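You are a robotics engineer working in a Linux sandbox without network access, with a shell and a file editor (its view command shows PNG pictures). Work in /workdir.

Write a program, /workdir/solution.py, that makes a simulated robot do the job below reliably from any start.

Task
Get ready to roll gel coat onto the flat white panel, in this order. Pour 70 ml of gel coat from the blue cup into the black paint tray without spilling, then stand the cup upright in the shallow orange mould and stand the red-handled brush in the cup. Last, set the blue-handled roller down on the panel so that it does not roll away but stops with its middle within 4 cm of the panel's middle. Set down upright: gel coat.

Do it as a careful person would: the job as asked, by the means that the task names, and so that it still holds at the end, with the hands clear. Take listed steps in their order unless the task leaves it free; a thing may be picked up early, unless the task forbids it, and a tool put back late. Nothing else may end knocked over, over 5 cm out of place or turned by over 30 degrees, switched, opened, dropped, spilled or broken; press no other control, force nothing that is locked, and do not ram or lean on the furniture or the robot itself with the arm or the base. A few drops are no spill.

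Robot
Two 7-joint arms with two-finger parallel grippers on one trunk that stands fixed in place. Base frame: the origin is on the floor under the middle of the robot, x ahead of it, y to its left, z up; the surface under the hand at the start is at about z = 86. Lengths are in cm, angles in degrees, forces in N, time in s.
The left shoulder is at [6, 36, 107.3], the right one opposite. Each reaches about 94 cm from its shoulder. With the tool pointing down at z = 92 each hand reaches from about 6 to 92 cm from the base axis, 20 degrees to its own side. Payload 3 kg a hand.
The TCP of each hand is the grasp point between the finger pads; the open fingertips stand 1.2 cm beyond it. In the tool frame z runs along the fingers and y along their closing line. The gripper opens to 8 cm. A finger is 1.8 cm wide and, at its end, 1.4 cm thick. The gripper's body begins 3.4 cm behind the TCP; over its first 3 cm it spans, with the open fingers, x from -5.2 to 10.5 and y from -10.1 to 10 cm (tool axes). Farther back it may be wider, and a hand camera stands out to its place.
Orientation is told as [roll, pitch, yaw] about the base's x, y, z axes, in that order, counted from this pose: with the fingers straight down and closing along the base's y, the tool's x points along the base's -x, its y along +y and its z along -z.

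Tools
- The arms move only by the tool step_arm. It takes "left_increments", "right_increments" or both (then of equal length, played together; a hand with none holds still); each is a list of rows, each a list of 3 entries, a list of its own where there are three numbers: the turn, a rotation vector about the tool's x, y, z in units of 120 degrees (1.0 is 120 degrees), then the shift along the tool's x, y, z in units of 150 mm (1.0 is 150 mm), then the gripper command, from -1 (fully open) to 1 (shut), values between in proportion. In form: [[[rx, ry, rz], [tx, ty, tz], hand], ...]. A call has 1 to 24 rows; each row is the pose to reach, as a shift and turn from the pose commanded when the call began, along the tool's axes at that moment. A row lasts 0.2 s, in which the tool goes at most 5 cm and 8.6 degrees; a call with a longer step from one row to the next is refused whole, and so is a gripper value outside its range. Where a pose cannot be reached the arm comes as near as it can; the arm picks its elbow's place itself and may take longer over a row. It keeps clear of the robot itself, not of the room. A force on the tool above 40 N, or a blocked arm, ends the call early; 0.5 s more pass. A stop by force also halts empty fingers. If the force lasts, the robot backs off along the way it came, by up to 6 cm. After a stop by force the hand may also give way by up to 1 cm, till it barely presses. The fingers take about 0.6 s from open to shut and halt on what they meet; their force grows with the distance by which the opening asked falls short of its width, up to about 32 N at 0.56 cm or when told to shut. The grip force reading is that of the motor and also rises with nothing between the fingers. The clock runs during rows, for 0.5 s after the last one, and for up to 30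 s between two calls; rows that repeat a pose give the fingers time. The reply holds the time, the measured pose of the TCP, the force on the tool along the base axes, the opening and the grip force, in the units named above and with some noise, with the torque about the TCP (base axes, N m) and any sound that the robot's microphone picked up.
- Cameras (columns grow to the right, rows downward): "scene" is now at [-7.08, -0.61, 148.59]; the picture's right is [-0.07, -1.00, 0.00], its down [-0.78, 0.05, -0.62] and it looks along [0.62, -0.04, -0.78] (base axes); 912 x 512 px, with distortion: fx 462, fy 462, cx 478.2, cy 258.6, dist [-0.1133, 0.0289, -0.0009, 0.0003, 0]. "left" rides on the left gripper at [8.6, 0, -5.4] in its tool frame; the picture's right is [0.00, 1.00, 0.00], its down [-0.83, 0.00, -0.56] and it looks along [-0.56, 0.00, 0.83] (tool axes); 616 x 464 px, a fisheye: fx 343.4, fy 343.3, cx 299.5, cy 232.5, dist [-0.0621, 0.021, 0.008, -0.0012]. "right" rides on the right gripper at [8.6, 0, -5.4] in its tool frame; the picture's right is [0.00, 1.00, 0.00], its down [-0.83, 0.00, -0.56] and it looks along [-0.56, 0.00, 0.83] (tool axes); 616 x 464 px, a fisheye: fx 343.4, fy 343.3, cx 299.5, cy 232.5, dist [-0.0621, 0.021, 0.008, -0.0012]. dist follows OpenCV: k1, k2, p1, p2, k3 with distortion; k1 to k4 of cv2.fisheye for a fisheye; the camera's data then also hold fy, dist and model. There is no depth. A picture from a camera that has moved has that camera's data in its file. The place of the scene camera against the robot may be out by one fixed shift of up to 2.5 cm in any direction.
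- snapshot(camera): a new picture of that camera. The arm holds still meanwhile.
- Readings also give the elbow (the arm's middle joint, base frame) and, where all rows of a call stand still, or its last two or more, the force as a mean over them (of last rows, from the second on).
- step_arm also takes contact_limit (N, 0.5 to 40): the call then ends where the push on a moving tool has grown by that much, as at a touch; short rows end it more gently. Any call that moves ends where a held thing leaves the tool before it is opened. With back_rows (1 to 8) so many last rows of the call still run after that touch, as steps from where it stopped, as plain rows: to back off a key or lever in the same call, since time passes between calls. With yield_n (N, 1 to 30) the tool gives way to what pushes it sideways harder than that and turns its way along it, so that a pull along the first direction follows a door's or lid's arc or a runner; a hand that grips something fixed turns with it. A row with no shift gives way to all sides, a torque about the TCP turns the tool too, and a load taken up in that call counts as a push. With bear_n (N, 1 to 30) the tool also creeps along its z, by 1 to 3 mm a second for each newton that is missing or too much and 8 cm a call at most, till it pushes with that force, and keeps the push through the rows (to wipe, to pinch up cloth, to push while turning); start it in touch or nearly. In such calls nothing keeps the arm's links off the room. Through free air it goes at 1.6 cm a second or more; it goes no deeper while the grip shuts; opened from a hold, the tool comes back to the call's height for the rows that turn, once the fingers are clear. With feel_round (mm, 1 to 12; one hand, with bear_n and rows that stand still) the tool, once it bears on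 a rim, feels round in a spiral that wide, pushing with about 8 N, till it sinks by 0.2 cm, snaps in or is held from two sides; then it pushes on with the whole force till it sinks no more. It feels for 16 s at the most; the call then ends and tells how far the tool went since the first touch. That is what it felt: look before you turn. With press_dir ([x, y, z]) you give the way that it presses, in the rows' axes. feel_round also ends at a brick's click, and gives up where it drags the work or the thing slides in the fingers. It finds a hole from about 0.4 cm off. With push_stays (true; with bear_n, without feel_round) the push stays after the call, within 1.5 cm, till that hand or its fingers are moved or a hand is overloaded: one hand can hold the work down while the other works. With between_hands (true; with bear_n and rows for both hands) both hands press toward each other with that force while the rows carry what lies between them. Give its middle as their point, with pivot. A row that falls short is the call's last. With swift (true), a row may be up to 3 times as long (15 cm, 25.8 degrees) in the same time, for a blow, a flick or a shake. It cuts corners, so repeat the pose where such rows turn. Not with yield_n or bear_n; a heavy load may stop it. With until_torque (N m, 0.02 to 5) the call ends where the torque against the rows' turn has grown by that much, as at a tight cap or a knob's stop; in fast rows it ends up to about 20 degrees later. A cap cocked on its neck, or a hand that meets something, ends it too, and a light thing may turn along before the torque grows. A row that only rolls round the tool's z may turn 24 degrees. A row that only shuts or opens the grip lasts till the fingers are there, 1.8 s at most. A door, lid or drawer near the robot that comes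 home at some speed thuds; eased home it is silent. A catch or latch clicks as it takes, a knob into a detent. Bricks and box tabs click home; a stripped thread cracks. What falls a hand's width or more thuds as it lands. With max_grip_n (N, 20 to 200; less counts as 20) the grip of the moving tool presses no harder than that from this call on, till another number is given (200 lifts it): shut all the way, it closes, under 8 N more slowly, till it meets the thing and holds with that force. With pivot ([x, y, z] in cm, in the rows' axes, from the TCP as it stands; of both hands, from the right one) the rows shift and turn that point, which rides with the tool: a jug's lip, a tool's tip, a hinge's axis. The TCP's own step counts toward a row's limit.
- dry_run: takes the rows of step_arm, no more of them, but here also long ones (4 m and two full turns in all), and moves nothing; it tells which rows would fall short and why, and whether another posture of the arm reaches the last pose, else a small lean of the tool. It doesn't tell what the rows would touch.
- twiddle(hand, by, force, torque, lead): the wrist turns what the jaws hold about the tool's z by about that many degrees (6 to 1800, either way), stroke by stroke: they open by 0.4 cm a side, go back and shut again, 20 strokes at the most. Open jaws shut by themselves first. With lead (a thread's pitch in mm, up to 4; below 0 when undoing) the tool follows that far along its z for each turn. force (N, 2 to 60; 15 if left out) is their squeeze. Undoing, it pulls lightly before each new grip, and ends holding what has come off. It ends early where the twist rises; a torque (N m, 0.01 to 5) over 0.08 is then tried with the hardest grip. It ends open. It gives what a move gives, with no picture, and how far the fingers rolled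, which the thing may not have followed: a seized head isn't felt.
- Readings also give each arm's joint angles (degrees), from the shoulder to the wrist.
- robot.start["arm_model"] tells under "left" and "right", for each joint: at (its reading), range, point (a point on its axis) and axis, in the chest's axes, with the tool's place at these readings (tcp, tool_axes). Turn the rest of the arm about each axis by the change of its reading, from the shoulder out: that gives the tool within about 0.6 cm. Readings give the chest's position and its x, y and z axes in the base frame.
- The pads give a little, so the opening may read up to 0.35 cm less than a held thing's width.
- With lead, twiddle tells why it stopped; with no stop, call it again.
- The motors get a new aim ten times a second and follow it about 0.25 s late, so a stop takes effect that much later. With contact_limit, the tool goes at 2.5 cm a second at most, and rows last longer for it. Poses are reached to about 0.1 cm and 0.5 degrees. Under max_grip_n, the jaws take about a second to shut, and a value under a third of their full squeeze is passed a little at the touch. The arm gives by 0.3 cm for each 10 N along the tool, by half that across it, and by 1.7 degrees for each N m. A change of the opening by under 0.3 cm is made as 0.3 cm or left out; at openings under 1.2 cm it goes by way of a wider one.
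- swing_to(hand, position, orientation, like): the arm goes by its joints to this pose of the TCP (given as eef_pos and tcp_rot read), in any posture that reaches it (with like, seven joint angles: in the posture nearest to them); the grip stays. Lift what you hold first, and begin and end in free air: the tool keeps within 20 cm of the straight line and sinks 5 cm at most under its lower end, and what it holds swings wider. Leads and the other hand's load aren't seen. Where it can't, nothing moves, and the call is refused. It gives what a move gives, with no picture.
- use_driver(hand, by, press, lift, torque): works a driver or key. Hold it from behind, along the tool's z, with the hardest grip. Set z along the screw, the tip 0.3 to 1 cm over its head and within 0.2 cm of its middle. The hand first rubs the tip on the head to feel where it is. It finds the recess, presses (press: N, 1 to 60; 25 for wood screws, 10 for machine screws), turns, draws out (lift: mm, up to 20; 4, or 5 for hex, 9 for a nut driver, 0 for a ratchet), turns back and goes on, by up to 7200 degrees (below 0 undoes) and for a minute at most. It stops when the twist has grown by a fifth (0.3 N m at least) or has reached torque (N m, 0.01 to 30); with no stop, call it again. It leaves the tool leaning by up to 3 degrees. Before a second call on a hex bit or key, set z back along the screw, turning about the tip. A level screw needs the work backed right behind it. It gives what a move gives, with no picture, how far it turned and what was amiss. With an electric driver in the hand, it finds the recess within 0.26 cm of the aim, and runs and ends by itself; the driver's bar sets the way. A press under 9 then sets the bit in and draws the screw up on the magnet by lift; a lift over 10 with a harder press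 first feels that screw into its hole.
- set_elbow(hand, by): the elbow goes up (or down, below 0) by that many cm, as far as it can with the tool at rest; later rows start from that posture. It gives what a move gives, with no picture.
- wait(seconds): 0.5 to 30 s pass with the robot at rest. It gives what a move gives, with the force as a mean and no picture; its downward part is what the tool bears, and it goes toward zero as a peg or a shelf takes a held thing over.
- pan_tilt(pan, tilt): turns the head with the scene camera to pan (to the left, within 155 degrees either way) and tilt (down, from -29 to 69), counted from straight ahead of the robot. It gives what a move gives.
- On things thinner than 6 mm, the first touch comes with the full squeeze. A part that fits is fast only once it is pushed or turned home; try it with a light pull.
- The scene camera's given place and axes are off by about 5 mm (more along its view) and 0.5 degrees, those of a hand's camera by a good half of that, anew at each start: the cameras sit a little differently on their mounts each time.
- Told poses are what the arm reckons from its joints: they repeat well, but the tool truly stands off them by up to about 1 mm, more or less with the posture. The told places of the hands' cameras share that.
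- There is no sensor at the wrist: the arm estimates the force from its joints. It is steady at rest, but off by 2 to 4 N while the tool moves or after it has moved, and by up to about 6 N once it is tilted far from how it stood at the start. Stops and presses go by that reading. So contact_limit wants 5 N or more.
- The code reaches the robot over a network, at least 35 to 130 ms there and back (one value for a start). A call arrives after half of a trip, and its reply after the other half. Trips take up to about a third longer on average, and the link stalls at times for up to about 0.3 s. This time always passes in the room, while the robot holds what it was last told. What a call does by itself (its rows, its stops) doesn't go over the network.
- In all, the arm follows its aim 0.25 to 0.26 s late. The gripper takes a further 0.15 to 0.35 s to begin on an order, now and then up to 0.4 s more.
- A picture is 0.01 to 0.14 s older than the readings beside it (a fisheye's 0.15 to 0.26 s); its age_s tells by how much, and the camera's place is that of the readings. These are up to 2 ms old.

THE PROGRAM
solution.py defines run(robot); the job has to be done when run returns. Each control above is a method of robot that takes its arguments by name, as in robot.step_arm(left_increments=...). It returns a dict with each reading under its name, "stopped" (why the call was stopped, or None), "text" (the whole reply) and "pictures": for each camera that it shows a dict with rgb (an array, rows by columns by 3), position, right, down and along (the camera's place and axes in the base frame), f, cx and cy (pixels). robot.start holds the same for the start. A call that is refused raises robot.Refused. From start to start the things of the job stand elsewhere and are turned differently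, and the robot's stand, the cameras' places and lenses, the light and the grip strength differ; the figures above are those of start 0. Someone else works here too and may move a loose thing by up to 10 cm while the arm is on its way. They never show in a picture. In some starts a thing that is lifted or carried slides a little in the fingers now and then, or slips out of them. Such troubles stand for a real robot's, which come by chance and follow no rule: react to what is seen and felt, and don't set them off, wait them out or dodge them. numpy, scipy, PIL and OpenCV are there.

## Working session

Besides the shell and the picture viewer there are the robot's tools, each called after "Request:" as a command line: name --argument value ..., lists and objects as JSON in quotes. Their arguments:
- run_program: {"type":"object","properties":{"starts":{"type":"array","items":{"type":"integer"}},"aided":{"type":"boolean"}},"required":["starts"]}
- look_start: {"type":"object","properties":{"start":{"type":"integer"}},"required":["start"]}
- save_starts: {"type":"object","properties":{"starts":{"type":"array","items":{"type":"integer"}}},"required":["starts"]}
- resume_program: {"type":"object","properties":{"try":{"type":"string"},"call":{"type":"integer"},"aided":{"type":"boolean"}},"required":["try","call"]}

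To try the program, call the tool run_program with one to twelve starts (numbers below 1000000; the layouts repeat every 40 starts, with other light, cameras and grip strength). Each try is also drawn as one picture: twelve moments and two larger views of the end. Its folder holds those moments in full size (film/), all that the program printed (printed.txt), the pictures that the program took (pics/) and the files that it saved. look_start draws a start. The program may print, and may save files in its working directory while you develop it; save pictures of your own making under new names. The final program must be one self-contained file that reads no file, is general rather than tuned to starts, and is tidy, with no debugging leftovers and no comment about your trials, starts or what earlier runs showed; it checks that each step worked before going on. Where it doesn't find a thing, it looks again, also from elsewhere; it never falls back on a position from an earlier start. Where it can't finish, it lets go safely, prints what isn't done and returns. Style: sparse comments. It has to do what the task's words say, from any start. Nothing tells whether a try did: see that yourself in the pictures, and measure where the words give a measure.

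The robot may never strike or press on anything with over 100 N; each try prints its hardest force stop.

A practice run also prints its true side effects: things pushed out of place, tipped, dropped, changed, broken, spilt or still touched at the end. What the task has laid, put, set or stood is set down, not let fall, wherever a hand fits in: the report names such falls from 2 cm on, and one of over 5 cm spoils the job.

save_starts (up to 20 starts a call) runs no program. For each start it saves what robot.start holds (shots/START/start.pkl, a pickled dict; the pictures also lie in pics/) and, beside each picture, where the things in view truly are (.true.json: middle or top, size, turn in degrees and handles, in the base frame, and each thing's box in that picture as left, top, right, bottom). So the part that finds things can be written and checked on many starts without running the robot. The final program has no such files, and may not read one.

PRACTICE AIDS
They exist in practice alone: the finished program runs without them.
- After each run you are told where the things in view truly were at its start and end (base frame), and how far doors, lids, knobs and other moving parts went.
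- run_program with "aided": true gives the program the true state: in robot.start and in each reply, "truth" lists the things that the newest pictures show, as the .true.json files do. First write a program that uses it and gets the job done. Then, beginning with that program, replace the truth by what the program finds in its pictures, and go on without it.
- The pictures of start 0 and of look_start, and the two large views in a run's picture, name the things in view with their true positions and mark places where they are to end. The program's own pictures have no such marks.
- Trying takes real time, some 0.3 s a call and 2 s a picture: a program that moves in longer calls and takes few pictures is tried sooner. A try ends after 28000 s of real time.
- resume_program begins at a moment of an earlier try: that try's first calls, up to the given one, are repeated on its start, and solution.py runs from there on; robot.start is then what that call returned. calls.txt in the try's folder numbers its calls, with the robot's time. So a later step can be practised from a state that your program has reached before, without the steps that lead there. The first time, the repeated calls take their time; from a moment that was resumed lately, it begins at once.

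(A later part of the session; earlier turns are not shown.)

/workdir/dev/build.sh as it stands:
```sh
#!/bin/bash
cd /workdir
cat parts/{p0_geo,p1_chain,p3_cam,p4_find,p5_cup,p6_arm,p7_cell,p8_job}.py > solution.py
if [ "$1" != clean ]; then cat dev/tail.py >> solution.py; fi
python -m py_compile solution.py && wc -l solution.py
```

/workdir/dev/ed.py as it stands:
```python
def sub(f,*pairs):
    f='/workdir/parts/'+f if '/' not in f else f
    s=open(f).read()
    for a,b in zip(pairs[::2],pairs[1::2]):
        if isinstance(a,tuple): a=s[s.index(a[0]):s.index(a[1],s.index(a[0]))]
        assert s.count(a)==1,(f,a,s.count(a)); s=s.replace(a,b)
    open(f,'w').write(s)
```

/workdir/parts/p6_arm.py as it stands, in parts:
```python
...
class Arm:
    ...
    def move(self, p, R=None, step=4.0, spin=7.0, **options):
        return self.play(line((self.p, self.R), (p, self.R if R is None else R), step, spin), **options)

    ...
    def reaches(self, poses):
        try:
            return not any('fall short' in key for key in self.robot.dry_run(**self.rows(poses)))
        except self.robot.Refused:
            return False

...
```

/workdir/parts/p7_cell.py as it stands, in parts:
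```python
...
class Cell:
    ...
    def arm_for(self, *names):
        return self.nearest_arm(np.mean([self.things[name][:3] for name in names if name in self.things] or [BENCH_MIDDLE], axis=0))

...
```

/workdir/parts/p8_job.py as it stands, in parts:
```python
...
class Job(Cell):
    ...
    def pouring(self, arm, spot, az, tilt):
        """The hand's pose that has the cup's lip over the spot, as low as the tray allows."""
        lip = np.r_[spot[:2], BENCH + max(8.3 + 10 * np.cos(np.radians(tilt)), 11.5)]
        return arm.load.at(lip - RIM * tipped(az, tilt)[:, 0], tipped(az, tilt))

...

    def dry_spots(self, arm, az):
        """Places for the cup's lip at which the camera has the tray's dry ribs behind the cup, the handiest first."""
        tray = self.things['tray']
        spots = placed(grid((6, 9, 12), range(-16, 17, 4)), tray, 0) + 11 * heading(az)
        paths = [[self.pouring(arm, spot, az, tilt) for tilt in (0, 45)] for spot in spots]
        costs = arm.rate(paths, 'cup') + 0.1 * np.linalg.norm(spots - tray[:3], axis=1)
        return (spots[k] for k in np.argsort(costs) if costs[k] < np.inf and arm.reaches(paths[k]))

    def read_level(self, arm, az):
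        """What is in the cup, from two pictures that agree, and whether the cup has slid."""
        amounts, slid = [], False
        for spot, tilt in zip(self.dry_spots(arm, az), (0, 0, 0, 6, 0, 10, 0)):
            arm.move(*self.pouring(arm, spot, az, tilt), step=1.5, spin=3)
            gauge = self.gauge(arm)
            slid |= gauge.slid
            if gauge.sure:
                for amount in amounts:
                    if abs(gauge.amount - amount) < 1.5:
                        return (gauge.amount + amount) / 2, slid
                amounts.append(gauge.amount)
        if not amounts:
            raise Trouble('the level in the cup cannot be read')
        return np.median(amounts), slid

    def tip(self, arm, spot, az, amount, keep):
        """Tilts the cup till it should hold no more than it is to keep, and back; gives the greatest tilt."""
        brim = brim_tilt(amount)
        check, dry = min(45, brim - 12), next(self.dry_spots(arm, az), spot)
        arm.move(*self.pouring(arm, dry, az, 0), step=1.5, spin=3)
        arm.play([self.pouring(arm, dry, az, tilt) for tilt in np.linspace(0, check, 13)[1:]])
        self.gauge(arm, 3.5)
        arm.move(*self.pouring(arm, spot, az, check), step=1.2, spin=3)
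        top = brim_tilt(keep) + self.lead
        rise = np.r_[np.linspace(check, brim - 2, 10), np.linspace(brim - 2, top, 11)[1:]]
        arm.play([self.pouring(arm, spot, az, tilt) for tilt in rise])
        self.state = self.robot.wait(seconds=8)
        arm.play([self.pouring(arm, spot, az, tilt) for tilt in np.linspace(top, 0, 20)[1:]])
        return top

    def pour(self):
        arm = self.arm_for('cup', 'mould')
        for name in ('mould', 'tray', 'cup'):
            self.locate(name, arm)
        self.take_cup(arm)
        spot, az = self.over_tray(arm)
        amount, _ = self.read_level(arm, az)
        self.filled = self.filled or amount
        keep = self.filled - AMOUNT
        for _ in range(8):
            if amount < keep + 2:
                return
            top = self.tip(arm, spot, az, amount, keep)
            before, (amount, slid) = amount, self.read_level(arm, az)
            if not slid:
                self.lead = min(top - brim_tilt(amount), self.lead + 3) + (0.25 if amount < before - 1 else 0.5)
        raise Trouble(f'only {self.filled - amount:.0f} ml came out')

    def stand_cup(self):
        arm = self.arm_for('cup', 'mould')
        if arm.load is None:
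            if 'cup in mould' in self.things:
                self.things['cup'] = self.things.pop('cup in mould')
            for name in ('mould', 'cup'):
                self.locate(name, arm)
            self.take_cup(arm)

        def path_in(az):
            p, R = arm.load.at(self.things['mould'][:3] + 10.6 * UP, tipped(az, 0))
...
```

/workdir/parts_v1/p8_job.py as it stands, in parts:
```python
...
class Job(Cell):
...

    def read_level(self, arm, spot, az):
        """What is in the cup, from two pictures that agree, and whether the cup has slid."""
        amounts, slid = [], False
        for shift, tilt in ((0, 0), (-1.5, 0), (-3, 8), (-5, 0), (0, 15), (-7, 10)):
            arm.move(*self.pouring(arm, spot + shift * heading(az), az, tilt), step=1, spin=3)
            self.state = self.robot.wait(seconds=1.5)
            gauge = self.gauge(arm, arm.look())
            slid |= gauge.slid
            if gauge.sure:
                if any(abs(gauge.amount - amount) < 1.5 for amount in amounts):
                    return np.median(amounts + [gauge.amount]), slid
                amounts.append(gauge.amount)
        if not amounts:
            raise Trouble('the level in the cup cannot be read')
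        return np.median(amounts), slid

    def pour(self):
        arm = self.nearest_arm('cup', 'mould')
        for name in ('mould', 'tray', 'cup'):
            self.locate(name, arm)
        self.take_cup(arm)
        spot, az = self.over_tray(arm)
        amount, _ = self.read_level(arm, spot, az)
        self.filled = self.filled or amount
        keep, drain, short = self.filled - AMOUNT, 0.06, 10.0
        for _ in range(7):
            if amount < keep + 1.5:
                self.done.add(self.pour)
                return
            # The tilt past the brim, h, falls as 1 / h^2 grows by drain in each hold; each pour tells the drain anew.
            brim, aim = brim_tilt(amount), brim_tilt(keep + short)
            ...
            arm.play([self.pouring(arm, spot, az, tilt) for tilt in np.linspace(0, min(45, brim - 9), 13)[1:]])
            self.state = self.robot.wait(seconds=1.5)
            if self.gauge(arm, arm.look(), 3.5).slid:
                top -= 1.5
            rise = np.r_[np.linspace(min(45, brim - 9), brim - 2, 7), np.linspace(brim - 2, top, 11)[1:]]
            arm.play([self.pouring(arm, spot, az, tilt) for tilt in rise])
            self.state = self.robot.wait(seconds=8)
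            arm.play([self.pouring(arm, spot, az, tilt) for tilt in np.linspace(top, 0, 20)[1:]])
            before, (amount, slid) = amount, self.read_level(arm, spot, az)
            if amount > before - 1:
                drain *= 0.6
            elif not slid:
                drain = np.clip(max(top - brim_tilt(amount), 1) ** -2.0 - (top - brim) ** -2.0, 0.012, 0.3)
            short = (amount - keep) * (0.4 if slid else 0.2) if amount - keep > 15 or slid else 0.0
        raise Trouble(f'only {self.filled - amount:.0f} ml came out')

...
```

```bash
cd /workdir && cat parts/p4_find.py parts/p5_cup.py
```

```text
def mirrored(*stations):
    """An outline from its half widths along the thing's x."""
    side = np.array(stations, float)
    return np.r_[side * [1, -1], side[::-1]]


def oblong(length, width):
    return mirrored((-length, width), (length, width))


BRUSH_HANDLE = mirrored((-11.1, 0.1), (-10.8, 0.8), (-10, 1.3), (-8.5, 1.5), (-7, 1.45), (-5, 1.2), (-3.5, 1.07),
                        (-2.8, 1.12), (-2, 1.3), (-1, 1.72), (0, 2.08), (0.8, 2.27), (1.47, 2.37))
ROLLER_HANDLE = mirrored((-5.7, 0.6), (-5.2, 1.15), (5.2, 1.15), (5.7, 0.6))
TRAY_RIM = mirrored((-16.7, 11.7), (-16.1, 13.1), (-14.7, 13.7), (14.7, 13.7), (16.1, 13.1), (16.7, 11.7))
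CUP_RIM = 3.62 * heading(np.arange(0, 360, 10.0))[:, :2]
# An outline at a height in one of a picture's maps; foot scales it where the sides show too, radius rounds its edge.
Look = namedtuple('Look', 'kind height outline foot radius', defaults=(0, 0))
LOOKS = {'cup': [Look('blue', 9.9, CUP_RIM, foot=0.77)],
         'cup in mould': [Look('cool', 9.9, CUP_RIM, foot=0.77)],
         'tray': [Look('dark', 6.4, TRAY_RIM, foot=0.89)],
         'mould': [Look('brown', 2.6, oblong(13.8, 10.8)), Look('orange', 2.6, oblong(11.3, 8.3))],
         'panel': [Look('white', 1.2, oblong(7.5, 10))],
         'brush': [Look('red', 0.9, BRUSH_HANDLE, radius=0.8), Look('dark', 0.9, mirrored((5.4, 2.5), (11.0, 2.55)), radius=0.7)],
         'roller': [Look('blue', 1.2, ROLLER_HANDLE, radius=1.15)]}
PERIOD = {'cup': 1, 'cup in mould': 1, 'brush': 360, 'tray': 180, 'mould': 180, 'panel': 180, 'roller': 180}


def placed(outline, pose, height):
    return pose[:3] + np.c_[outline, np.full(len(outline), height)] @ turn(UP, pose[3]).T


def spaced(ring, count):
    ring = np.r_[ring, ring[:1]]
    run = np.r_[0, np.linalg.norm(np.diff(ring, axis=0), axis=1).cumsum()]
    return np.stack([np.interp(np.arange(count) * run[-1] / count, run, column) for column in ring.T], 1)


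def stencil(outline, yaw, res, band):
    """Weights that are positive just inside an outline and negative just outside."""
    n = int((np.linalg.norm(outline, axis=1).max() + 2 * band) / res)
    mask = np.zeros((2 * n + 1, 2 * n + 1), np.uint8)
    corners = (outline @ turn(UP, yaw)[:2, :2].T / res + n) * 16
    cv2.fillPoly(mask, [corners.round().astype(np.int32)], 255, cv2.LINE_AA, 4)
    weights = mask - blur(mask.astype(np.float32), band / res)
    return (weights - weights.mean()) / weights.clip(0).sum()


def candidates(picture, name, centre, half, count, yaw):
    """Poses (x, y, foot, yaw) round the centre at which the picture is most like the thing."""
    res, band, step = (0.4, 1.1, 10.0) if name not in ('tray', 'mould', 'panel') else (0.6, 1.2, 5.0)
    yaws, scores = np.arange(0, PERIOD[name], step), 0
    if yaw is not None and PERIOD[name] > 1:
        yaws = yaw + np.arange(-40, 41, step)
    for rank, look in enumerate(LOOKS[name]):
        stencils = [stencil(look.outline * [1, 1 + look.radius / 5], yaw, res, band) for yaw in yaws]
        extent = (np.round(np.divide(half, res)) + len(stencils[0]) // 2) * res
        image = picture.plan(look.kind, centre + look.height * UP, extent, res, 3.0)[0].clip(-0.4, 0.4)
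        scores = scores + np.array([cv2.matchTemplate(image, s, cv2.TM_CCORR) for s in stencils]) / (1 + 2 * rank)
    dy, dx = res * (np.indices(scores.shape[1:]).T - np.array(scores.shape[1:]) // 2).T
    poses = []
    for _ in range(count):
        k, v, u = np.unravel_index(scores.argmax(), scores.shape)
        poses.append(np.r_[centre + [dx[v, u], dy[v, u], 0], yaws[k]])
        scores[(abs(wrap(yaws - yaws[k], PERIOD[name])) < 45)[:, None, None] & (np.hypot(dx - dx[v, u], dy - dy[v, u]) < 6)] = -9
    return poses


def silhouette(picture, look, pose, count=100):
    """Evenly spaced points on an outline as this camera sees it, with their outward normals."""
    ring = placed(look.outline, pose, look.height)
    if look.foot:
        low = picture.p + (placed(look.foot * look.outline, pose, 0) - picture.p) * (1 - look.height / (picture.p[2] - pose[2]))
        both = np.r_[ring, low]
        ring = both[cv2.convexHull(both[:, :2].astype(np.float32), returnPoints=False)[:, 0]]
    points = spaced(ring, count)
    normals, rays = unit(np.cross(np.roll(points, -1, 0) - np.roll(points, 1, 0), UP)), points - picture.p
    slant = (normals * rays).sum(1, keepdims=True) / rays[:, 2:]
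    return points + look.radius * (np.hypot(1, slant) - 1) * normals, normals


def fit_outline(picture, name, pose):
    """The pose moved onto the picture's edges, and the share of the outline that they bear out."""
    pose = pose.copy()
    grain = max(0.1, 1.2 * np.linalg.norm(pose[:3] - picture.p) / picture.f[0])
    for reach in (1.0, 0.8, 0.5, 0.4, 0.3):
        reach = reach * (1 if name in ('brush', 'roller') else 1.8) + grain
        offsets = np.arange(-reach - 3 * grain, reach + 3 * grain, grain / 4)
        rows, misfit, weight, visible = [], [], [], []
        for rank, look in enumerate(LOOKS[name]):
            points, normals = silhouette(picture, look, pose, 100 // (1 + 2 * rank))
            values, seen = picture.sample(look.kind, points[:, None] + offsets[:, None] * normals[:, None])
            step = -12 * gaussian_filter1d(gaussian_filter1d(values, 0.7, axis=0, mode='wrap'), 4, order=1)[:, 12:-12]
            rows += [np.c_[normals[:, :2], np.radians(np.cross(points - pose[:3], normals)[:, 2]) * (PERIOD[name] > 1)]]
            misfit += [offsets[12:-12][step.argmax(1)]]
            weight += [ramp(step.max(1), 0.1, 0.35) * seen.min(1)]
            visible += [seen.min(1)]
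        J, misfit, weight, visible = map(np.concatenate, (rows, misfit, weight, visible))
        x = np.zeros(3)
        for _ in range(4):
            w = weight / (1 + ((misfit - J @ x) / (reach / 2.5)) ** 2)
            x = np.linalg.solve(J.T @ (J * w[:, None]) + np.diag([0.5, 0.5, 0.005]), J.T @ (w * misfit))
        pose[[0, 1, 3]] += x
    return (weight * (abs(misfit - J @ x) < 0.2 + 1.5 * grain)).sum() / max(visible.sum(), 0.6 * len(visible)), pose


def search(picture, name, centre, half, count, yaw=None):
    """Likely poses of a thing, turned about as yaw says if that is given, with their support and best first."""
    fits = [fit_outline(picture, name, pose) for pose in candidates(picture, name, centre, half, count, yaw)]
    return sorted(fits, key=lambda fit: -fit[0])


def ribs(picture, pose):
    """How ribbed the tray is on the side of its +x."""
    image, seen = picture.plan('light', pose[:3] + 8.5 * heading(pose[3]) + 3.5 * UP, (4, 7), 0.1, 0.5, pose[3])
    return np.median(abs(np.diff(blur(image, 1), axis=1))[seen[:, 1:] > 0]) if seen.mean() > 0.3 else np.nan


def wire(picture, pose):
    """How clearly a thin rod runs on from the roller's handle on the side of its +x."""
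    image, seen = picture.plan('light', pose[:3] + 8.8 * heading(pose[3]) + 1.2 * UP, (2.4, 1.2), 0.05, 0.25, pose[3])
    return np.median(image, axis=1)[14:-14].std() if seen.mean() > 0.7 else np.nan


def brush_in_cup(picture, cup):
    """Whether red rises out of the cup while the cup itself still stands."""
    across = unit(np.cross(UP, cup[:3] - picture.p))
    spots = cup[:3] + np.arange(-7, 7, 0.2)[:, None] * across + np.arange(3, 19, 0.2)[:, None, None] * UP
    red, seen = picture.sample('red', spots[45:])
    blue, _ = picture.sample('blue', spots[:30, 20:-20])
    return (red * seen).mean() > 0.07 and blue.mean() > 0.15


class Edges:
    """The steepest step of an image within reach pixels of each point of a ring."""

    def __init__(self, picture, image, ring, reach, wanted=True):
        self.picture, uv = picture, picture.project(ring)
        self.normals = unit((np.roll(uv, -1, 0) - np.roll(uv, 1, 0))[:, ::-1] * [1, -1])
        self.normals *= np.sign(((uv - uv.mean(0)) * self.normals).sum())
        at = (uv[:, None] + self.normals[:, None] * np.arange(-reach - 3, reach + 3.1, 0.25)[:, None]).astype(np.float32)
        profiles = gaussian_filter1d(cv2.remap(image, at, None, cv2.INTER_LINEAR), 2.5, axis=0, mode='wrap')
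        step = -gaussian_filter1d(profiles, 4.5, axis=1, order=1)[:, 12:-12]
        if image.ndim == 3:
            change = unit(gaussian_filter1d((profiles[:, :10] - profiles[:, -10:]).mean(1), 2, axis=0, mode='wrap') + 1e-9)
            step = (step * change[:, None]).sum(-1) / (np.linalg.norm(profiles.mean(1), axis=1, keepdims=True) + 1e-3)
        self.strength = step.max(1).clip(0) * wanted * cv2.remap(picture.clear, at, None, cv2.INTER_NEAREST).min(1)
        near = abs(np.arange(step.shape[1]) - step.argmax(1)[:, None]) < 6
        w = (step - 0.7 * step.max(1, keepdims=True)).clip(0) * near + 1e-12
        self.places = (at[:, 12:-12] * w[..., None]).sum(1) / w.sum(1)[:, None]

    def misfit(self, ring):
        return ((self.picture.project(ring) - self.places) * self.normals).sum(1) * (self.strength > 0)

    def support(self, ring, within=0.8):
        return self.strength * (abs(self.misfit(ring)) < within)


RIM, LIP, BORE, TAPER, DEEP = 3.52, 0.1, 3.385, 0.072, 9.75


def spokes(axis):
    first = unit(np.cross([0.3, 0.9, 0.1], axis))
    return heading(np.arange(0, 360, 2.0))[:, :2] @ [first, np.cross(axis, first)]


def volume(axis, drop):
    """What the cup holds when the level is that far below the middle of its rim."""
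    depth = (np.arange(2000) + 0.5) * DEEP / 2000
    r = BORE - TAPER * depth
    t = np.clip((drop - depth * axis[2]) / max(np.hypot(axis[0], axis[1]), 1e-3) / r, -1, 1)
    return (r * r * (np.arccos(t) - t * np.sqrt(1 - t * t))).mean() * DEEP


def brim_tilt(amount):
    """The tilt at which that amount just reaches the cup's lip."""
    tilts = np.arange(100.0, 0, -1)
    held = [volume(turn([0, 1, 0], t) @ UP, BORE * np.sin(np.radians(t))) for t in tilts]
    return np.interp(amount, held, tilts)


class Gauge:
    """The rim, axis and contents of the cup in the hand, fitted to one picture from a guess of rim and axis."""

    def __init__(self, picture, rim, axis):
        self.picture, self.guess = picture, axis
        self.bluish = picture.rgb[..., 2] - picture.rgb[..., 0]
        # Colour differences in linear light are free of the white glint on the meniscus.
        self.colour = (picture.rgb / 255) ** 2.2 @ np.float32([[-1, -1], [0, 1.5], [1, 0]])
        x = np.r_[rim, 0, 0, 0]
        for reach in (30, 16, 8, 3):
            rim = Edges(picture, self.bluish, self.rim_points(x), reach)
            x = robust_fit(lambda y: (rim.misfit(self.rim_points(y)), 0.5 * y[3:]), x, reach / 4)
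        tries = [np.r_[x[:5], drop] for drop in np.arange(1.5, 9, 0.25)]
        tries.sort(key=lambda y: -np.sqrt(self.pool_edges(y, 5).strength).sum())
        _, x, self.counts = max((self.refined(y) for y in tries[:4]), key=lambda fit: fit[0])
        self.rim, self.axis = x[:3], self.axis_of(x)
        self.amount = volume(self.axis, x[5])
        self.sure = self.counts[0] > 90 and self.counts[1] > 75
        self.x = x

    def axis_of(self, x):
        return unit(self.guess + np.radians(x[3:5]) @ spokes(self.guess)[[0, 45]])

    def rim_points(self, x):
        axis = self.axis_of(x)
        ring = x[:3] - LIP * axis + RIM * spokes(axis)
        return ring + LIP * unit(np.cross(np.cross(axis, spokes(axis)), self.picture.p - ring))

    def pool_points(self, x):
        axis = self.axis_of(x)
        top, down = x[:3] + BORE * spokes(axis), -axis - TAPER * spokes(axis)
        return top + down * (x[2] - x[5] - top[:, 2:]) / down[:, 2:]

    def pool_edges(self, x, reach):
        points, axis, lens = self.pool_points(x), self.axis_of(x), self.picture.p
        mouth = lens + (points - lens) * ((x[:3] - lens) @ axis / ((points - lens) @ axis))[:, None]
        return Edges(self.picture, self.colour, points, reach, np.linalg.norm(mouth - x[:3], axis=1) < BORE - 0.05)

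    def refined(self, x):
        for reach in (10, 6, 4, 3, 3):
            rim, pool = Edges(self.picture, self.bluish, self.rim_points(x), 3), self.pool_edges(x, reach)
            x = robust_fit(lambda y: (np.r_[rim.misfit(self.rim_points(y)), pool.misfit(self.pool_points(y))],
                                      0.1 * y[3:5]), x, reach / 5, 4)
        on_rim, on_pool = rim.support(self.rim_points(x)), pool.support(self.pool_points(x))
        return np.sqrt(on_pool).sum(), x, (np.count_nonzero(on_rim), np.count_nonzero(on_pool))


def held_brush(picture, middle, axes):
    """The middle and axes of the brush in the hand from a guess of them, or None."""
    shoulder = spaced(placed(BRUSH_HANDLE[BRUSH_HANDLE[:, 0] > -4], np.zeros(4), 0.05), 160)
    ferrule = spaced(placed(mirrored((1.47, 2.57), (5.17, 2.57)), np.zeros(4), 0.1), 160)
    ferrule[abs(ferrule[:, 1]) < 2.5] += [0, 0, 0.6]
    neck = np.array([-3.8, 0, 0])

    def pose(x):
        R = axes @ Rot.from_euler('YZ', x[3:], degrees=True).as_matrix()
        return middle + axes @ (neck + x[:3]) - R @ neck, R

    def ring(points, x):
        return pose(x)[0] + points @ pose(x)[1].T

    x, flanks = np.zeros(5), shoulder[:, 0] > -2.7
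    for reach in (40, 20, 10, 6, 4, 3):
        found = [(shoulder, Edges(picture, picture.maps['red'] if reach > 8 else picture.rgb, ring(shoulder, x), reach, flanks))]
        if reach < 8:
            found.append((ferrule, Edges(picture, picture.rgb, ring(ferrule, x), reach)))
        x = robust_fit(lambda y: (np.concatenate([e.misfit(ring(points, y)) for points, e in found]), y * [1, 3, 15, 0.1, 0.5]),
                       x, reach / 4, 4)
    return pose(x) if np.count_nonzero(found[0][1].support(ring(shoulder, x), 2)) > 0.5 * flanks.sum() else None
```

```bash
cd /workdir && cat dev/mc.py dev/tail.py dev/sum.sh; ls runs
```

```text
import sys,os; os.environ['OMP_NUM_THREADS']='1'; os.environ['OPENBLAS_NUM_THREADS']='1'
exec(open('/workdir/dev/data.py').read())
import inspect,io,contextlib
OFF={0:(0,0),1:(-10,5),2:(0,0),3:(0,-5),4:(-5,-5),5:(0,0),6:(-5,-5),7:(10,0),8:(-10,5),9:(-10,0),10:(0,-5),11:(0,0),12:(-5,5),13:(-5,5),14:(10,5),15:(-5,-5),16:(5,5),17:(0,-5),18:(10,5),19:(-5,-5)}
def fixed(s):
    B={'fan':(102.5,-8.1,-105,13.4,11,126),'jug':(83.3,53,100,8.6,6,100.5),'mc1':(84.5,39,0,3.7,3.7,96),'mc2':(86.5,29,0,3.7,3.7,96),
       'flap':(66,-74,-30,13,11,100),'carton':(70,-92,0,18,16,104),'degas':(85,80,0,14,16,112),'pump':(101,28,0,6,6,116),'wall':(130,0,0,18,150,200)}
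    return {k:(x+OFF[s][0],y+OFF[s][1],*r) for k,(x,y,*r) in B.items()}
def box(n,pose):
    l,w,h,a=BULK[n]; return (*(pose[:2]+a*heading(pose[3])[:2]),pose[3],l,w,pose[2]+h)
def foot(n,pose):
    x,y,yaw,l,w,_=box(n,pose); return placed(grid(np.linspace(-l,l,9),np.linspace(-w,w,7)),np.array([x,y,86.,yaw]),0.5)
def layout(s,seed):
    if seed>=100: return disturbed(s,seed)
    T=tr(json.load(open(f'/workdir/shots/{s}/pics/000_scene.true.json'))['things'])
    W={n:np.r_[T[n]['centre'][:2],86.,T[n]['yaw']] for n in ('cup','tray','mould','brush','roller','panel')}
    W['roller'][:3]-=7*heading(W['roller'][3])
    rng=np.random.default_rng(seed*100+s)
    for n in list(W)*(seed>0):
        for _ in range(40):
            d,a={'cup':(8,0),'tray':(3,12),'mould':(4,12),'brush':(7,180),'roller':(7,180),'panel':(3,20)}[n]
            new=W[n]+np.r_[rng.uniform(-d,d,2),0,rng.uniform(-a,a)+(n in('tray','panel','mould'))*90*rng.integers(4)]
            if n=='roller': new[:3]+=7*(heading(W[n][3])-heading(new[3]))
            pts=foot(n,new)
            if gap(pts,[box(k,v) for k,v in W.items() if k!=n]+list(fixed(s).values())).min()>(2.5 if n=='cup' else 1) and pts[:,0].min()>25.5+OFF[s][0] and (n!='panel' or new[0]<79+OFF[s][0]) and (n!='mould' or new[0]<67+OFF[s][0]): W[n]=new; break
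    return W
def disturbed(s,seed):
    W=layout(s,0); rng=np.random.default_rng(seed*100+s)
    for n in ('cup','brush','roller'):
        for _ in range(40):
            new=W[n]+np.r_[rng.uniform(4,10)*heading(rng.uniform(0,360)),rng.uniform(-20,20)]; pts=foot(n,new)
            if gap(pts,[box(k,v) for k,v in W.items() if k!=n]+list(fixed(s).values())).min()>(2.5 if n=='cup' else 1.5) and pts[:,0].mean()>27+OFF[s][0]: W[n]=new; break
    return W
class Fake:
    class Refused(Exception): pass
    def __init__(s,k,W):
        s.start=pickle.load(open(f'/workdir/shots/{k}/start.pkl','rb')); s.W=W; s.fix=fixed(k); s.C={a:Chain(s.start,a) for a in('left','right')}
        s.q={a:s.C[a].q0.copy()[None] for a in s.C}; s.w={'left':8.,'right':8.}; s.t=0; s.near={}; s.held={}; s.log=[]
    def pose(s,a): p,R,*_=s.C[a].forward(s.q[a]); return p[0],R[0]
    def state(s,stopped=None):
        r={'stopped':stopped,'clock':s.t}
        for a in s.C:
            p,R=s.pose(a); r.update({a+'_eef_pos':p,a+'_tcp_rot':Rot.from_matrix(R@AT_ZERO).as_euler('xyz',degrees=True),a+'_joint angles':s.q[a][0],a+'_gripper_width':s.w[a]})
        return r
    def ik(s,a,q,p,R):
        C=s.C[a]
        for k in range(6):
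            t,Rn,pts,ax=C.forward(q); e=np.r_[(p-t[0])/100,Rot.from_matrix(R@Rn[0].T).as_rotvec()*0.5]
            if np.linalg.norm(e)<3e-4: break
            J=np.c_[np.cross(ax[0],t[0]-pts[0])/100,ax[0]*0.5].T; free=np.ones(7)
            for _ in range(2):
                Jf=J*free; d=np.degrees(Jf.T@np.linalg.solve(Jf@Jf.T+1e-5*np.eye(6),e)); hit=(q[0]+d>C.hi)|(q[0]+d<C.lo)
                if not hit.any(): break
                free[hit]=0
            q=np.clip(q+d/max(1,abs(d).max()/12),C.lo,C.hi)
        return q,np.linalg.norm(e)*100
    def rowsof(s,kw):
        a='left' if 'left_increments' in kw else 'right'; return a,kw[a+'_increments']
    def dry_run(s,**kw):
        a,rows=s.rowsof(kw); p,R=s.pose(a); q=s.q[a]; last=np.zeros(6)
        if len(rows)>24: raise s.Refused('rows')
        for i,(rv,t,g) in enumerate(rows):
            x=np.r_[np.array(rv)*120,np.array(t)*15]; n=int(max(np.linalg.norm((x-last)[:3])/9,np.linalg.norm((x-last)[3:])/5))+1
            for y in np.linspace(last,x,n+1)[1:]: q,e=s.ik(a,q,p+R@y[3:],R@Rot.from_rotvec(y[:3],degrees=True).as_matrix())
            last=x
            if e>0.3: s.log.append(f'dry short {i}/{len(rows)} {q[0].round()} {s.where()}'); return {'would fall short':1}
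        return {}
    def where(s):
        f=sys._getframe(); out=[]
        while f:
            if f.f_code.co_name in('view','park','pick','over_tray','read_level','tip','stand_cup','stand_brush','lay_roller','pour','put_back','go','release','lower','shift') or f.f_code.co_name.startswith('re_'): out.append(f.f_code.co_name)
            f=f.f_back
        return '<'.join(out)
    def step_arm(s,**kw):
        a,rows=s.rowsof(kw); p,R=s.pose(a); lp,lR=p,R; arm=s.job.arms[a=='right']; wh=s.where()
        if len(rows)>24: raise s.Refused('rows')
        for rv,t,g in rows:
            P,RR=p+R@np.array(t)*15,R@Rot.from_rotvec(np.array(rv)*120,degrees=True).as_matrix()
            if np.linalg.norm(P-lp)>5 or between(lR,RR)>8.6: raise s.Refused('row too long %.1f %.1f'%(np.linalg.norm(P-lp),between(lR,RR)))
            lp,lR=P,RR; s.q[a],e=s.ik(a,s.q[a],P,RR); s.t+=0.2
            if e>0.5: s.log.append(f'short {e:.1f} {s.q[a][0].round()} {wh}')
            s.check(a,arm,wh)
        s.t+=1; want=4*(1-g)
        if want==0 and a not in s.held:
            n=min(('cup','brush','roller'),key=lambda n:np.linalg.norm((s.W[n][:3]-lp)[:2])); pose=s.W[n]
            s.held[a]=n,(pose[:3]-lp)@lR,lR.T@turn(UP,pose[3]); s.w[a]=7.1 if n=='cup' else 2.3
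        elif want>0:
            s.w[a]=want; s.held.pop(a,None)
        return s.state()
    def check(s,a,arm,wh):
        t,R,pts,_=s.C[a].forward(s.q[a]); t,R,pts=t[0],R[0],pts[0]
        held=s.held.get(a,[None])[0]
        if held:
            _,o,A=s.held[a]; s.W[held]=np.r_[t+R@o,bearing(R@A[:,0])]; s.up=getattr(s,'up',{}); s.up[held]=abs((R@A)[2,0])>0.7
        boxes=dict(s.fix); boxes['bench']=(75,0,0,50,150,86)
        for n,pose in s.W.items():
            if n!=held: boxes[n]=(*s.W['cup'][:2],0,4,4,109) if n=='brush' and getattr(s,'up',{}).get(n) else box(n,pose)
        links=np.concatenate([np.linspace(pts[3],pts[5],5),[t-18*R[:,2]]])
        groups={'body':(t+BODY@R.T,0),'link':(links,7),'tips':(t+finger_points(s.w[a])@R.T,0)}
        if held and 'go' in wh and arm.load: groups['load']=(t+(arm.load.point+(grid((-5.7,6),(-1,1),(-1,)).tolist()+grid((19,),(-6,6),(-1,)).tolist() if held=='roller' else HULLS[held])@arm.load.axes.T)@R.T,0)
        for g,(P,r) in groups.items():
            for n,b in boxes.items():
                if g=='tips' and (n in('bench','panel') or n in wh or 'go' not in wh and n in('cup','brush','roller')) or g=='body' and n=='cup' and 'stand_brush' not in wh and 'go' not in wh: continue
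                if n=='brush' and 'release<stand_brush' in wh: continue
                d=gap(P,[b]).min()-r
                if d<0.3 and d<s.near.get((g,n),(9,))[0]: s.near[g,n]=(round(float(d),1),wh)
    def swing_to(s,hand,position,orientation,like): s.q[hand]=np.array([like]); s.t+=2; return s.state()
    def wait(s,seconds): s.t+=seconds; return s.state()
    def pan_tilt(s,**k): return s.state()
class Sim(Job):
    amount=134.
    def truth(s,n): return s.robot.W['cup' if n=='cup in mould' else n]*[1,1,0,1]+[0,0,s.foot(n,s.robot.W['cup' if n=='cup in mould' else n]),0]
    def survey(s,p): s.things={n:s.truth(n) for n in s.robot.W}
    def head_picture(s): return None
    def cup_from_head(s): return None
    def spot(s,p,n,place): return s.truth(n)
    def follow(s,n,*a,**k): return True
    def note_cartons(s,*a):
        x,y,yaw,l,w,top=s.robot.fix['flap']; s.clutter=[(x,y,yaw,l+1,w+1,102)]
    def gauge(s,arm,*a): return SimpleNamespace(amount=s.amount,sure=True,slid=False)
    def lay(s,*a):
        if 'shift' in s.robot.where(): s.robot.near['shift',a[0].load.name]=a[0].side
        return Job.lay(s,*a)
    def tip(s,*a):
        s.amount=74 if s.amount>100 else 64; return Job.tip(s,*a)
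Arm.snapshot=lambda s,rest=0:None; Arm.look=lambda s:None
Arm.lower=lambda s,p,R,slack=1:s.move(p,R,2)
camera_mount=lambda *a:np.zeros(6)
_cal=Arm.calibrate
def cal(s,place):
    with suppress(AttributeError): _cal(s,place)
    return [None]*3
Arm.calibrate=cal
held_brush=lambda *a:None; brush_in_cup=lambda *a:True; Picture=lambda *a:None
_pb=Job.put_back
def one(a):
    k,seed=a; W=layout(k,seed); W0={n:v.copy() for n,v in W.items()}; r=Fake(k,W); r.start=dict(r.start); j=Sim(r); r.job=j; j.state=r.state(); fails=[]
    for n in ('pour','stand_cup','stand_brush','lay_roller'):
        def wrapd(fn=getattr(j,n),n=n):
            try: fn()
            except (Trouble,r.Refused) as e:
                import traceback; tb=traceback.extract_tb(e.__traceback__); fails.append(f'{n}: {e} @'+'>'.join(f.name for f in tb[1:]))
                if len(fails)>1: raise Lost('x')
                raise
        setattr(j,n,wrapd)
    out=io.StringIO()
    with contextlib.redirect_stdout(out): j.work()
    ok='All done' in out.getvalue()
    txt=f'{k:2d}/{seed} {"ok  " if ok else "FAIL"} t={r.t:.0f} {fails[:2] or ""} {r.near or ""} {r.log[:2] if fails else len(r.log) or ""}'
    if fails: txt+='\n      '+' '.join('%s(%.0f,%.0f,%.0f)'%(n[:2],*v[[0,1]],wrap(v[3])) for n,v in W0.items())
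    return ok,txt,bool(fails or r.near)
if __name__=='__main__':
    import multiprocessing as mp
    jobs=eval(sys.argv[1]); n=0
    with mp.Pool(2) as P:
        for ok,txt,odd in P.imap(one,jobs):
            n+=ok
            if odd or len(jobs)<8: print(txt,flush=True)
    print(n,'of',len(jobs))


# ---------------- dev only ----------------
import pickle as _pk, traceback as _tb, inspect as _insp, time as _time
np.set_printoptions(suppress=True, linewidth=220, precision=2)
_LOGF = None
_NAMES = {'gel coat cup': 'cup', 'paint tray': 'tray', 'hatch mould': 'mould', 'laminating brush': 'brush', 'resin roller': 'roller', 'fibreglass panel': 'panel'}
_TRUTH = {}
_CLOCK = [0, 0]


def LOG(*a):
    global _LOGF
    if _LOGF is None:
        _LOGF = open('log.txt', 'w')
    print(f'[{_CLOCK[0]:6.1f} #{_CLOCK[1]}]', *a, file=_LOGF, flush=True)


def _where():
    names = [f.function for f in _insp.stack(0)[2:]]
    return [n for n in names if n not in ('_wrapped', 'call', '<module>', 'run', '_run0', 'work', '<listcomp>', '<genexpr>', '<lambda>', '_run_code', '_run_module_as_main')]


def _tpose(name):
    t = _TRUTH.get('cup' if name == 'cup in mould' else name)
    return t and {k: t.get(k) for k in ('centre', 'yaw', 'tilt')}


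class _Proxy:
    def __init__(s, robot):
        s._r, s.start, s.Refused, s._n, s._state = robot, robot.start, robot.Refused, 0, robot.start
        s._truth(robot.start)

    def _truth(s, r):
        for t in r.get('truth', []) or []:
            if t['name'] in _NAMES:
                _TRUTH[_NAMES[t['name']]] = t

    def __getattr__(s, name):
        def call(**kw):
            w = _where()
            try:
                r = getattr(s._r, name)(**kw)
            except s.Refused as e:
                LOG('REFUSED', name, w[:4], e)
                raise
            _CLOCK[1] += 1
            s._truth(r)
            if name == 'snapshot':
                s._n += 1
                tag = '-'.join([x for x in w if x not in ('look', 'head_picture', 'snapshot')][:2][::-1])
                d = dict(r)
                d['state'] = {k: v for k, v in s._state.items() if k not in ('pictures', 'truth')}
                _pk.dump(d, open(f'{s._n:02d}_{tag}.pkl', 'wb'))
                LOG('snap', s._n, kw['camera'], tag)
            elif name == 'dry_run':
                bad = [k for k in r if 'fall short' in k]
                if bad:
                    LOG('dry_run short', w[:4], r['text'][:400].replace('\n', ' | '))
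            else:
                s._state = r
                _CLOCK[0] = float(r['clock'])
                side = 'left' if 'left_increments' in kw or kw.get('hand') == 'left' else 'right' if 'right_increments' in kw or kw.get('hand') == 'right' else None
                if side:
                    n = len(kw.get(side + '_increments', []))
                    LOG('  ', name, side[0], n, '<'.join(w[:4]), np.array(r[side + '_eef_pos']), np.array(r[side + '_joint angles']).round().astype(int), 'F', np.array(r[side + '_contact_force']), 'w', r[side + '_gripper_width'], r['stopped'] or '', *[f'{k}={v}' for k, v in r.items() if 'sound' in k or 'heard' in k])
            return r
        return call


def _trace(owner, name, show):
    fn = getattr(owner, name) if not isinstance(owner, dict) else owner[name]

    def _wrapped(*a, **k):
        t0 = _time.process_time()
        try:
            out = fn(*a, **k)
        except Exception as e:
            LOG('!!', name, type(e).__name__, e)
            raise
        try:
            LOG(name, *show(out, *a, **k), f'({_time.process_time() - t0:.1f}s)')
        except Exception as e:
            LOG(name, 'log failed', repr(e))
        return out
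    _wrapped.__name__ = name
    if isinstance(owner, dict):
        owner[name] = _wrapped
    else:
        setattr(owner, name, _wrapped)


_G = globals()
_trace(_G, 'camera_mount', lambda o, *a: [o])
_trace(_G, 'search', lambda o, p, name, *a: [name, [(round(float(s), 2), *np.round(q[[0, 1, 3]], 1).tolist()) for s, q in o[:3]]])
_trace(_G, 'held_brush', lambda o, p, m, ax: [None] if o is None else [o[0] - m, 'pitch', between(o[1], ax), 'mid', o[0], 'dir', o[1][:, 0], _tpose('brush')])
_trace(_G, 'brush_in_cup', lambda o, *a: [o])
_trace(Cell, 'spot', lambda o, s, p, name, *a: [name, o, _tpose(name)])
_trace(Cell, 'follow', lambda o, s, name, *a, **k: [name, o, s.things[name], _tpose(name)])
_trace(Cell, 'survey', lambda o, s, *a: [s.things])
_trace(Cell, 'note_cartons', lambda o, s, *a: [len(s.clutter), [c[:2] for c in s.clutter[:2]]])
_trace(Job, 'gauge', lambda o, s, arm, *a: ['ml %.1f' % o.amount, 'sure', o.sure, o.counts, 'axis', o.axis, 'tilt %.1f' % np.degrees(np.arccos(o.axis[2])), 'guess %.1f' % np.degrees(np.arccos(o.guess[2])), 'slid', o.slid, 'rim', o.rim, _tpose('cup')])
_trace(Job, 'read_level', lambda o, *a: [o])
_trace(Arm, 'go', lambda o, s, paths, costs, *a, **k: [s.side, 'k', o, 'cost %.2f' % costs[o], 'best %.2f' % np.min(costs), 'n', int(np.isfinite(costs).sum()), '/', len(costs), 'tool', tool_angles(s.R)])
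for _n in ('pour', 'stand_cup', 'stand_brush', 'lay_roller', 'put_back', 'pick'):
    _trace(Job, _n, lambda o, *a: ['=====', o])
if hasattr(Job, 'tip'):
    _trace(Job, 'tip', lambda o, s, arm, spot, az, *a: ['TIP', a, o])
_run0 = run


def run(robot):
    try:
        _run0(_Proxy(robot))
    except Exception:
        LOG(_tb.format_exc())
        raise
#!/bin/bash
for d in "$@"; do echo "### $d"; grep -E '!! (pour|stand_cup|stand_brush|lay_roller|put_back|park)|REFUSED|read_level \(|TIP|camera_mount|(pour|stand_cup|stand_brush|lay_roller) =====|left the tool' /workdir/runs/$d/log.txt | sed -E 's/np.float64\(([-0-9]+\.[0-9])[0-9]*\)/\1/g; s/np.(False|True)_/\1/g; s/\([0-9.]+s\)$//; s/(\.[0-9]{2})[0-9]+/\1/g' | cut -c1-170; done
002_start0
003_start0
004_start0
005_start0
006_start0
007_start0
008_start0
009_start0
009_start3
009_start9
010_start2
011_start0
011_start1
011_start14
011_start18
011_start4
011_start6
012_start0
013_start0
013_start1
013_start14
013_start2
013_start3
013_start5
```

```bash
cd /workdir && cat > /tmp/e.py <<'EOF'
import sys; sys.path.insert(0,'/workdir/dev'); from ed import sub
sub('p8_job.py',
'''    def dry_spots(self, arm, az):
        """Places for the cup's lip at which the camera has the tray's dry ribs behind the cup, the handiest first."""''',
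'''    def dry_spots(self, arm, spot, az):
        """Places for the cup's lip at which the camera has the tray's dry ribs behind the cup, then the spot itself."""''',
'''        return (spots[k] for k in np.argsort(costs) if costs[k] < np.inf and arm.reaches(paths[k]))
''',
'''        yield from (spots[k] for k in np.argsort(costs) if costs[k] < np.inf and arm.reaches(paths[k]))
        yield from itertools.repeat(spot)
''',
'''    def read_level(self, arm, az):''','''    def read_level(self, arm, spot, az):''',
'''        for spot, tilt in zip(self.dry_spots(arm, az), (0, 0, 0, 6, 0, 10, 0)):
            arm.move(*self.pouring(arm, spot, az, tilt), step=1.5, spin=3)''',
'''        for tilt, dry in zip((0, 0, 0, 6, 0, 10, 0), self.dry_spots(arm, spot, az)):
            arm.move(*self.pouring(arm, dry, az, tilt), step=1.5, spin=3)''',
'next(self.dry_spots(arm, az), spot)','next(self.dry_spots(arm, spot, az))',
'amount, _ = self.read_level(arm, az)','amount, _ = self.read_level(arm, spot, az)',
'amount, self.read_level(arm, az)','amount, self.read_level(arm, spot, az)',
'''    def stand_cup(self):
        arm = self.arm_for('cup', 'mould')
''','''    def stand_cup(self):
        arm = next((arm for arm in self.arms if arm.load), self.arm_for('cup', 'mould'))
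''')
EOF
python /tmp/e.py && dev/build.sh && cat dev/ed.py && head -20 dev/data.py && time python dev/mc.py "[(k,0) for k in range(20)]+[(k,s) for k in range(20) for s in (100,101,102)]"
```

```text
1410 solution.py
def sub(f,*pairs):
    f='/workdir/parts/'+f if '/' not in f else f
    s=open(f).read()
    for a,b in zip(pairs[::2],pairs[1::2]):
        if isinstance(a,tuple): a=s[s.index(a[0]):s.index(a[1],s.index(a[0]))]
        assert s.count(a)==1,(f,a,s.count(a)); s=s.replace(a,b)
    open(f,'w').write(s)
import glob,pickle,json,re,os
exec(''.join(open(f'/workdir/parts/{n}.py').read() for n in ('p0_geo','p1_chain','p3_cam','p4_find','p5_cup','p6_arm','p7_cell','p8_job')))
np.set_printoptions(suppress=True,linewidth=200,precision=2)
def LOG(*a): pass
NAMES={'gel coat cup':'cup','paint tray':'tray','hatch mould':'mould','laminating brush':'brush','resin roller':'roller','fibreglass panel':'panel'}
def tr(lst):
    T={NAMES[t['name']]:t for t in lst if t['name'] in NAMES}
    for t in lst:
        if t['name']=='mould' and 'mould' not in T: T['mould']=dict(centre=t['top'],yaw=t['yaw'],foot_top_z=[86,88.6],tilt=0)
    if 'cup' in T and T['cup']['foot_top_z'][0]>86.3: T['cup in mould']=T['cup']
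    return T
def loadp(f):
    r=pickle.load(open(f,'rb')); k,d=list(r['pictures'].items())[0]
    p=Picture(d); p.truth=tr(r.get('truth',[])); p.state=r.get('state'); p.side=k; p.file=f; return p
def get(D,tag,k=-1):
    fs=sorted(f for f in glob.glob(f'{D}/*{tag}.pkl') if re.fullmatch(r'(\d+_)?'+tag+'.pkl',os.path.basename(f)))
    return loadp(fs[k]) if fs else None
def shot(s,cam='scene'):
    r=pickle.load(open(f'/workdir/shots/{s}/start.pkl','rb')); p=Picture(r['pictures'][cam])
    p.truth=tr(json.load(open(f'/workdir/shots/{s}/pics/000_{cam}.true.json'))['things']); p.side=cam; p.file=f'shot{s}'; p.state=r; return p
 0/0 ok   t=285  {('body', 'brush'): (0.2, 'pick<stand_brush')} 
 7/0 ok   t=390 ['stand_cup: the left arm fell short @stand_cup>go>play']  ['short 0.9 [ 36.  73.  58.  13. -90. 111. -77.] go<stand_cup', 'short 1.4 [ 34.  73.  58.  13. -90. 111. -78.] go<stand_cup']
      cu(59,17,105) tr(58,-12,2) mo(69,47,-89) br(47,39,-58) ro(46,-35,-92) pa(87,-20,-178)
15/0 ok   t=300  {('body', 'fan'): (-1.2, 'go<view<lay_roller'), ('load', 'flap'): (-3.5, 'go<lay_roller')} 
 0/102 ok   t=340  {('shift', 'brush'): 'right'} 
 1/100 ok   t=283  {('body', 'brush'): (0.2, 'pick<stand_brush')} 
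 1/101 ok   t=417 ['lay_roller: the left arm has no way there @lay_roller>take_handle>pick_handle>pick>go', 'lay_roller: the left arm has no way there @lay_roller>take_handle>pick_handle>pick>go'] {('body', 'roller'): (-0.6, 'pick<shift<lay_roller'), ('shift', 'roller'): 'right'} ['dry short 14/19 [ 163.   -9.  -91.  122.   -0.   26. -209.] go<pick<lay_roller', 'dry short 13/19 [ 158.  -10.  -84.  129.   -5.   21. -209.] go<pick<lay_roller']
      cu(35,20,-102) tr(40,-10,-90) mo(56,30,80) br(29,35,-160) ro(30,-50,73) pa(66,-7,-177)
 7/100 ok   t=421 ['stand_cup: the left arm fell short @stand_cup>go>play'] {('body', 'brush'): (0.2, 'pick<shift<stand_brush'), ('shift', 'brush'): 'left'} ['short 0.9 [ 36.  73.  58.  13. -90. 111. -77.] go<stand_cup', 'short 1.4 [ 34.  73.  58.  13. -90. 111. -78.] go<stand_cup']
      cu(67,20,100) tr(58,-12,2) mo(69,47,-89) br(39,42,-48) ro(52,-34,-86) pa(87,-20,-178)
 7/101 ok   t=390 ['stand_cup: the left arm fell short @stand_cup>go>play']  ['short 0.9 [ 36.  73.  58.  13. -90. 111. -78.] go<stand_cup', 'short 1.4 [ 35.  73.  58.  13. -90. 111. -78.] go<stand_cup']
      cu(55,11,86) tr(58,-12,2) mo(69,47,-89) br(52,33,-47) ro(50,-41,-110) pa(87,-20,-178)
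 7/102 ok   t=387 ['stand_cup: the left arm fell short @stand_cup>go>play']  ['short 0.9 [ 36.  73.  57.  13. -90. 111. -78.] go<stand_cup', 'short 1.4 [ 35.  73.  58.  13. -90. 111. -78.] go<stand_cup']
      cu(65,17,99) tr(58,-12,2) mo(69,47,-89) br(50,43,-74) ro(51,-40,-102) pa(87,-20,-178)
12/100 ok   t=267  {('load', 'fan'): (-0.5, 'go<lay_roller')} 
12/102 ok   t=269  {('load', 'fan'): (-0.3, 'go<lay_roller')} 
15/100 ok   t=298  {('body', 'fan'): (-1.2, 'go<view<lay_roller'), ('load', 'flap'): (-3.5, 'go<lay_roller')} 
15/101 ok   t=319  {('body', 'fan'): (-1.1, 'pick<lay_roller'), ('load', 'flap'): (-3.5, 'go<lay_roller')} 
15/102 ok   t=326  {('body', 'fan'): (-1.1, 'pick<lay_roller'), ('load', 'flap'): (-3.5, 'go<lay_roller')} 
18/101 ok   t=352  {('shift', 'roller'): 'left'} multiprocessing.pool.RemoteTraceback: 
"""
Traceback (most recent call last):
  File "/workdir/dev/mc.py", line 147, in one
    with contextlib.redirect_stdout(out): j.work()
                                          ~~~~~~^^
  File "<string>", line 1277, in work
  File "/workdir/dev/mc.py", line 140, in wrapd
    try: fn()
         ~~^^
  File "<string>", line 1235, in lay_roller
  File "/workdir/dev/mc.py", line 123, in lay
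    return Job.lay(s,*a)
           ~~~~~~~^^^^^^
  File "<string>", line 1167, in lay
  File "<string>", line 853, in locate
  File "<string>", line 825, in guesses
  File "<string>", line 351, in search
  File "<string>", line 300, in candidates
AttributeError: 'NoneType' object has no attribute 'plan'
"""

The above exception was the direct cause of the following exception:

Traceback (most recent call last):
  File "/workdir/dev/mc.py", line 156, in <module>
    for ok,txt,odd in P.imap(one,jobs):
                      ~~~~~~^^^^^^^^^^
AttributeError: 'NoneType' object has no attribute 'plan'

real	5m36.414s
user	11m1.913s
sys	0m1.817s
```

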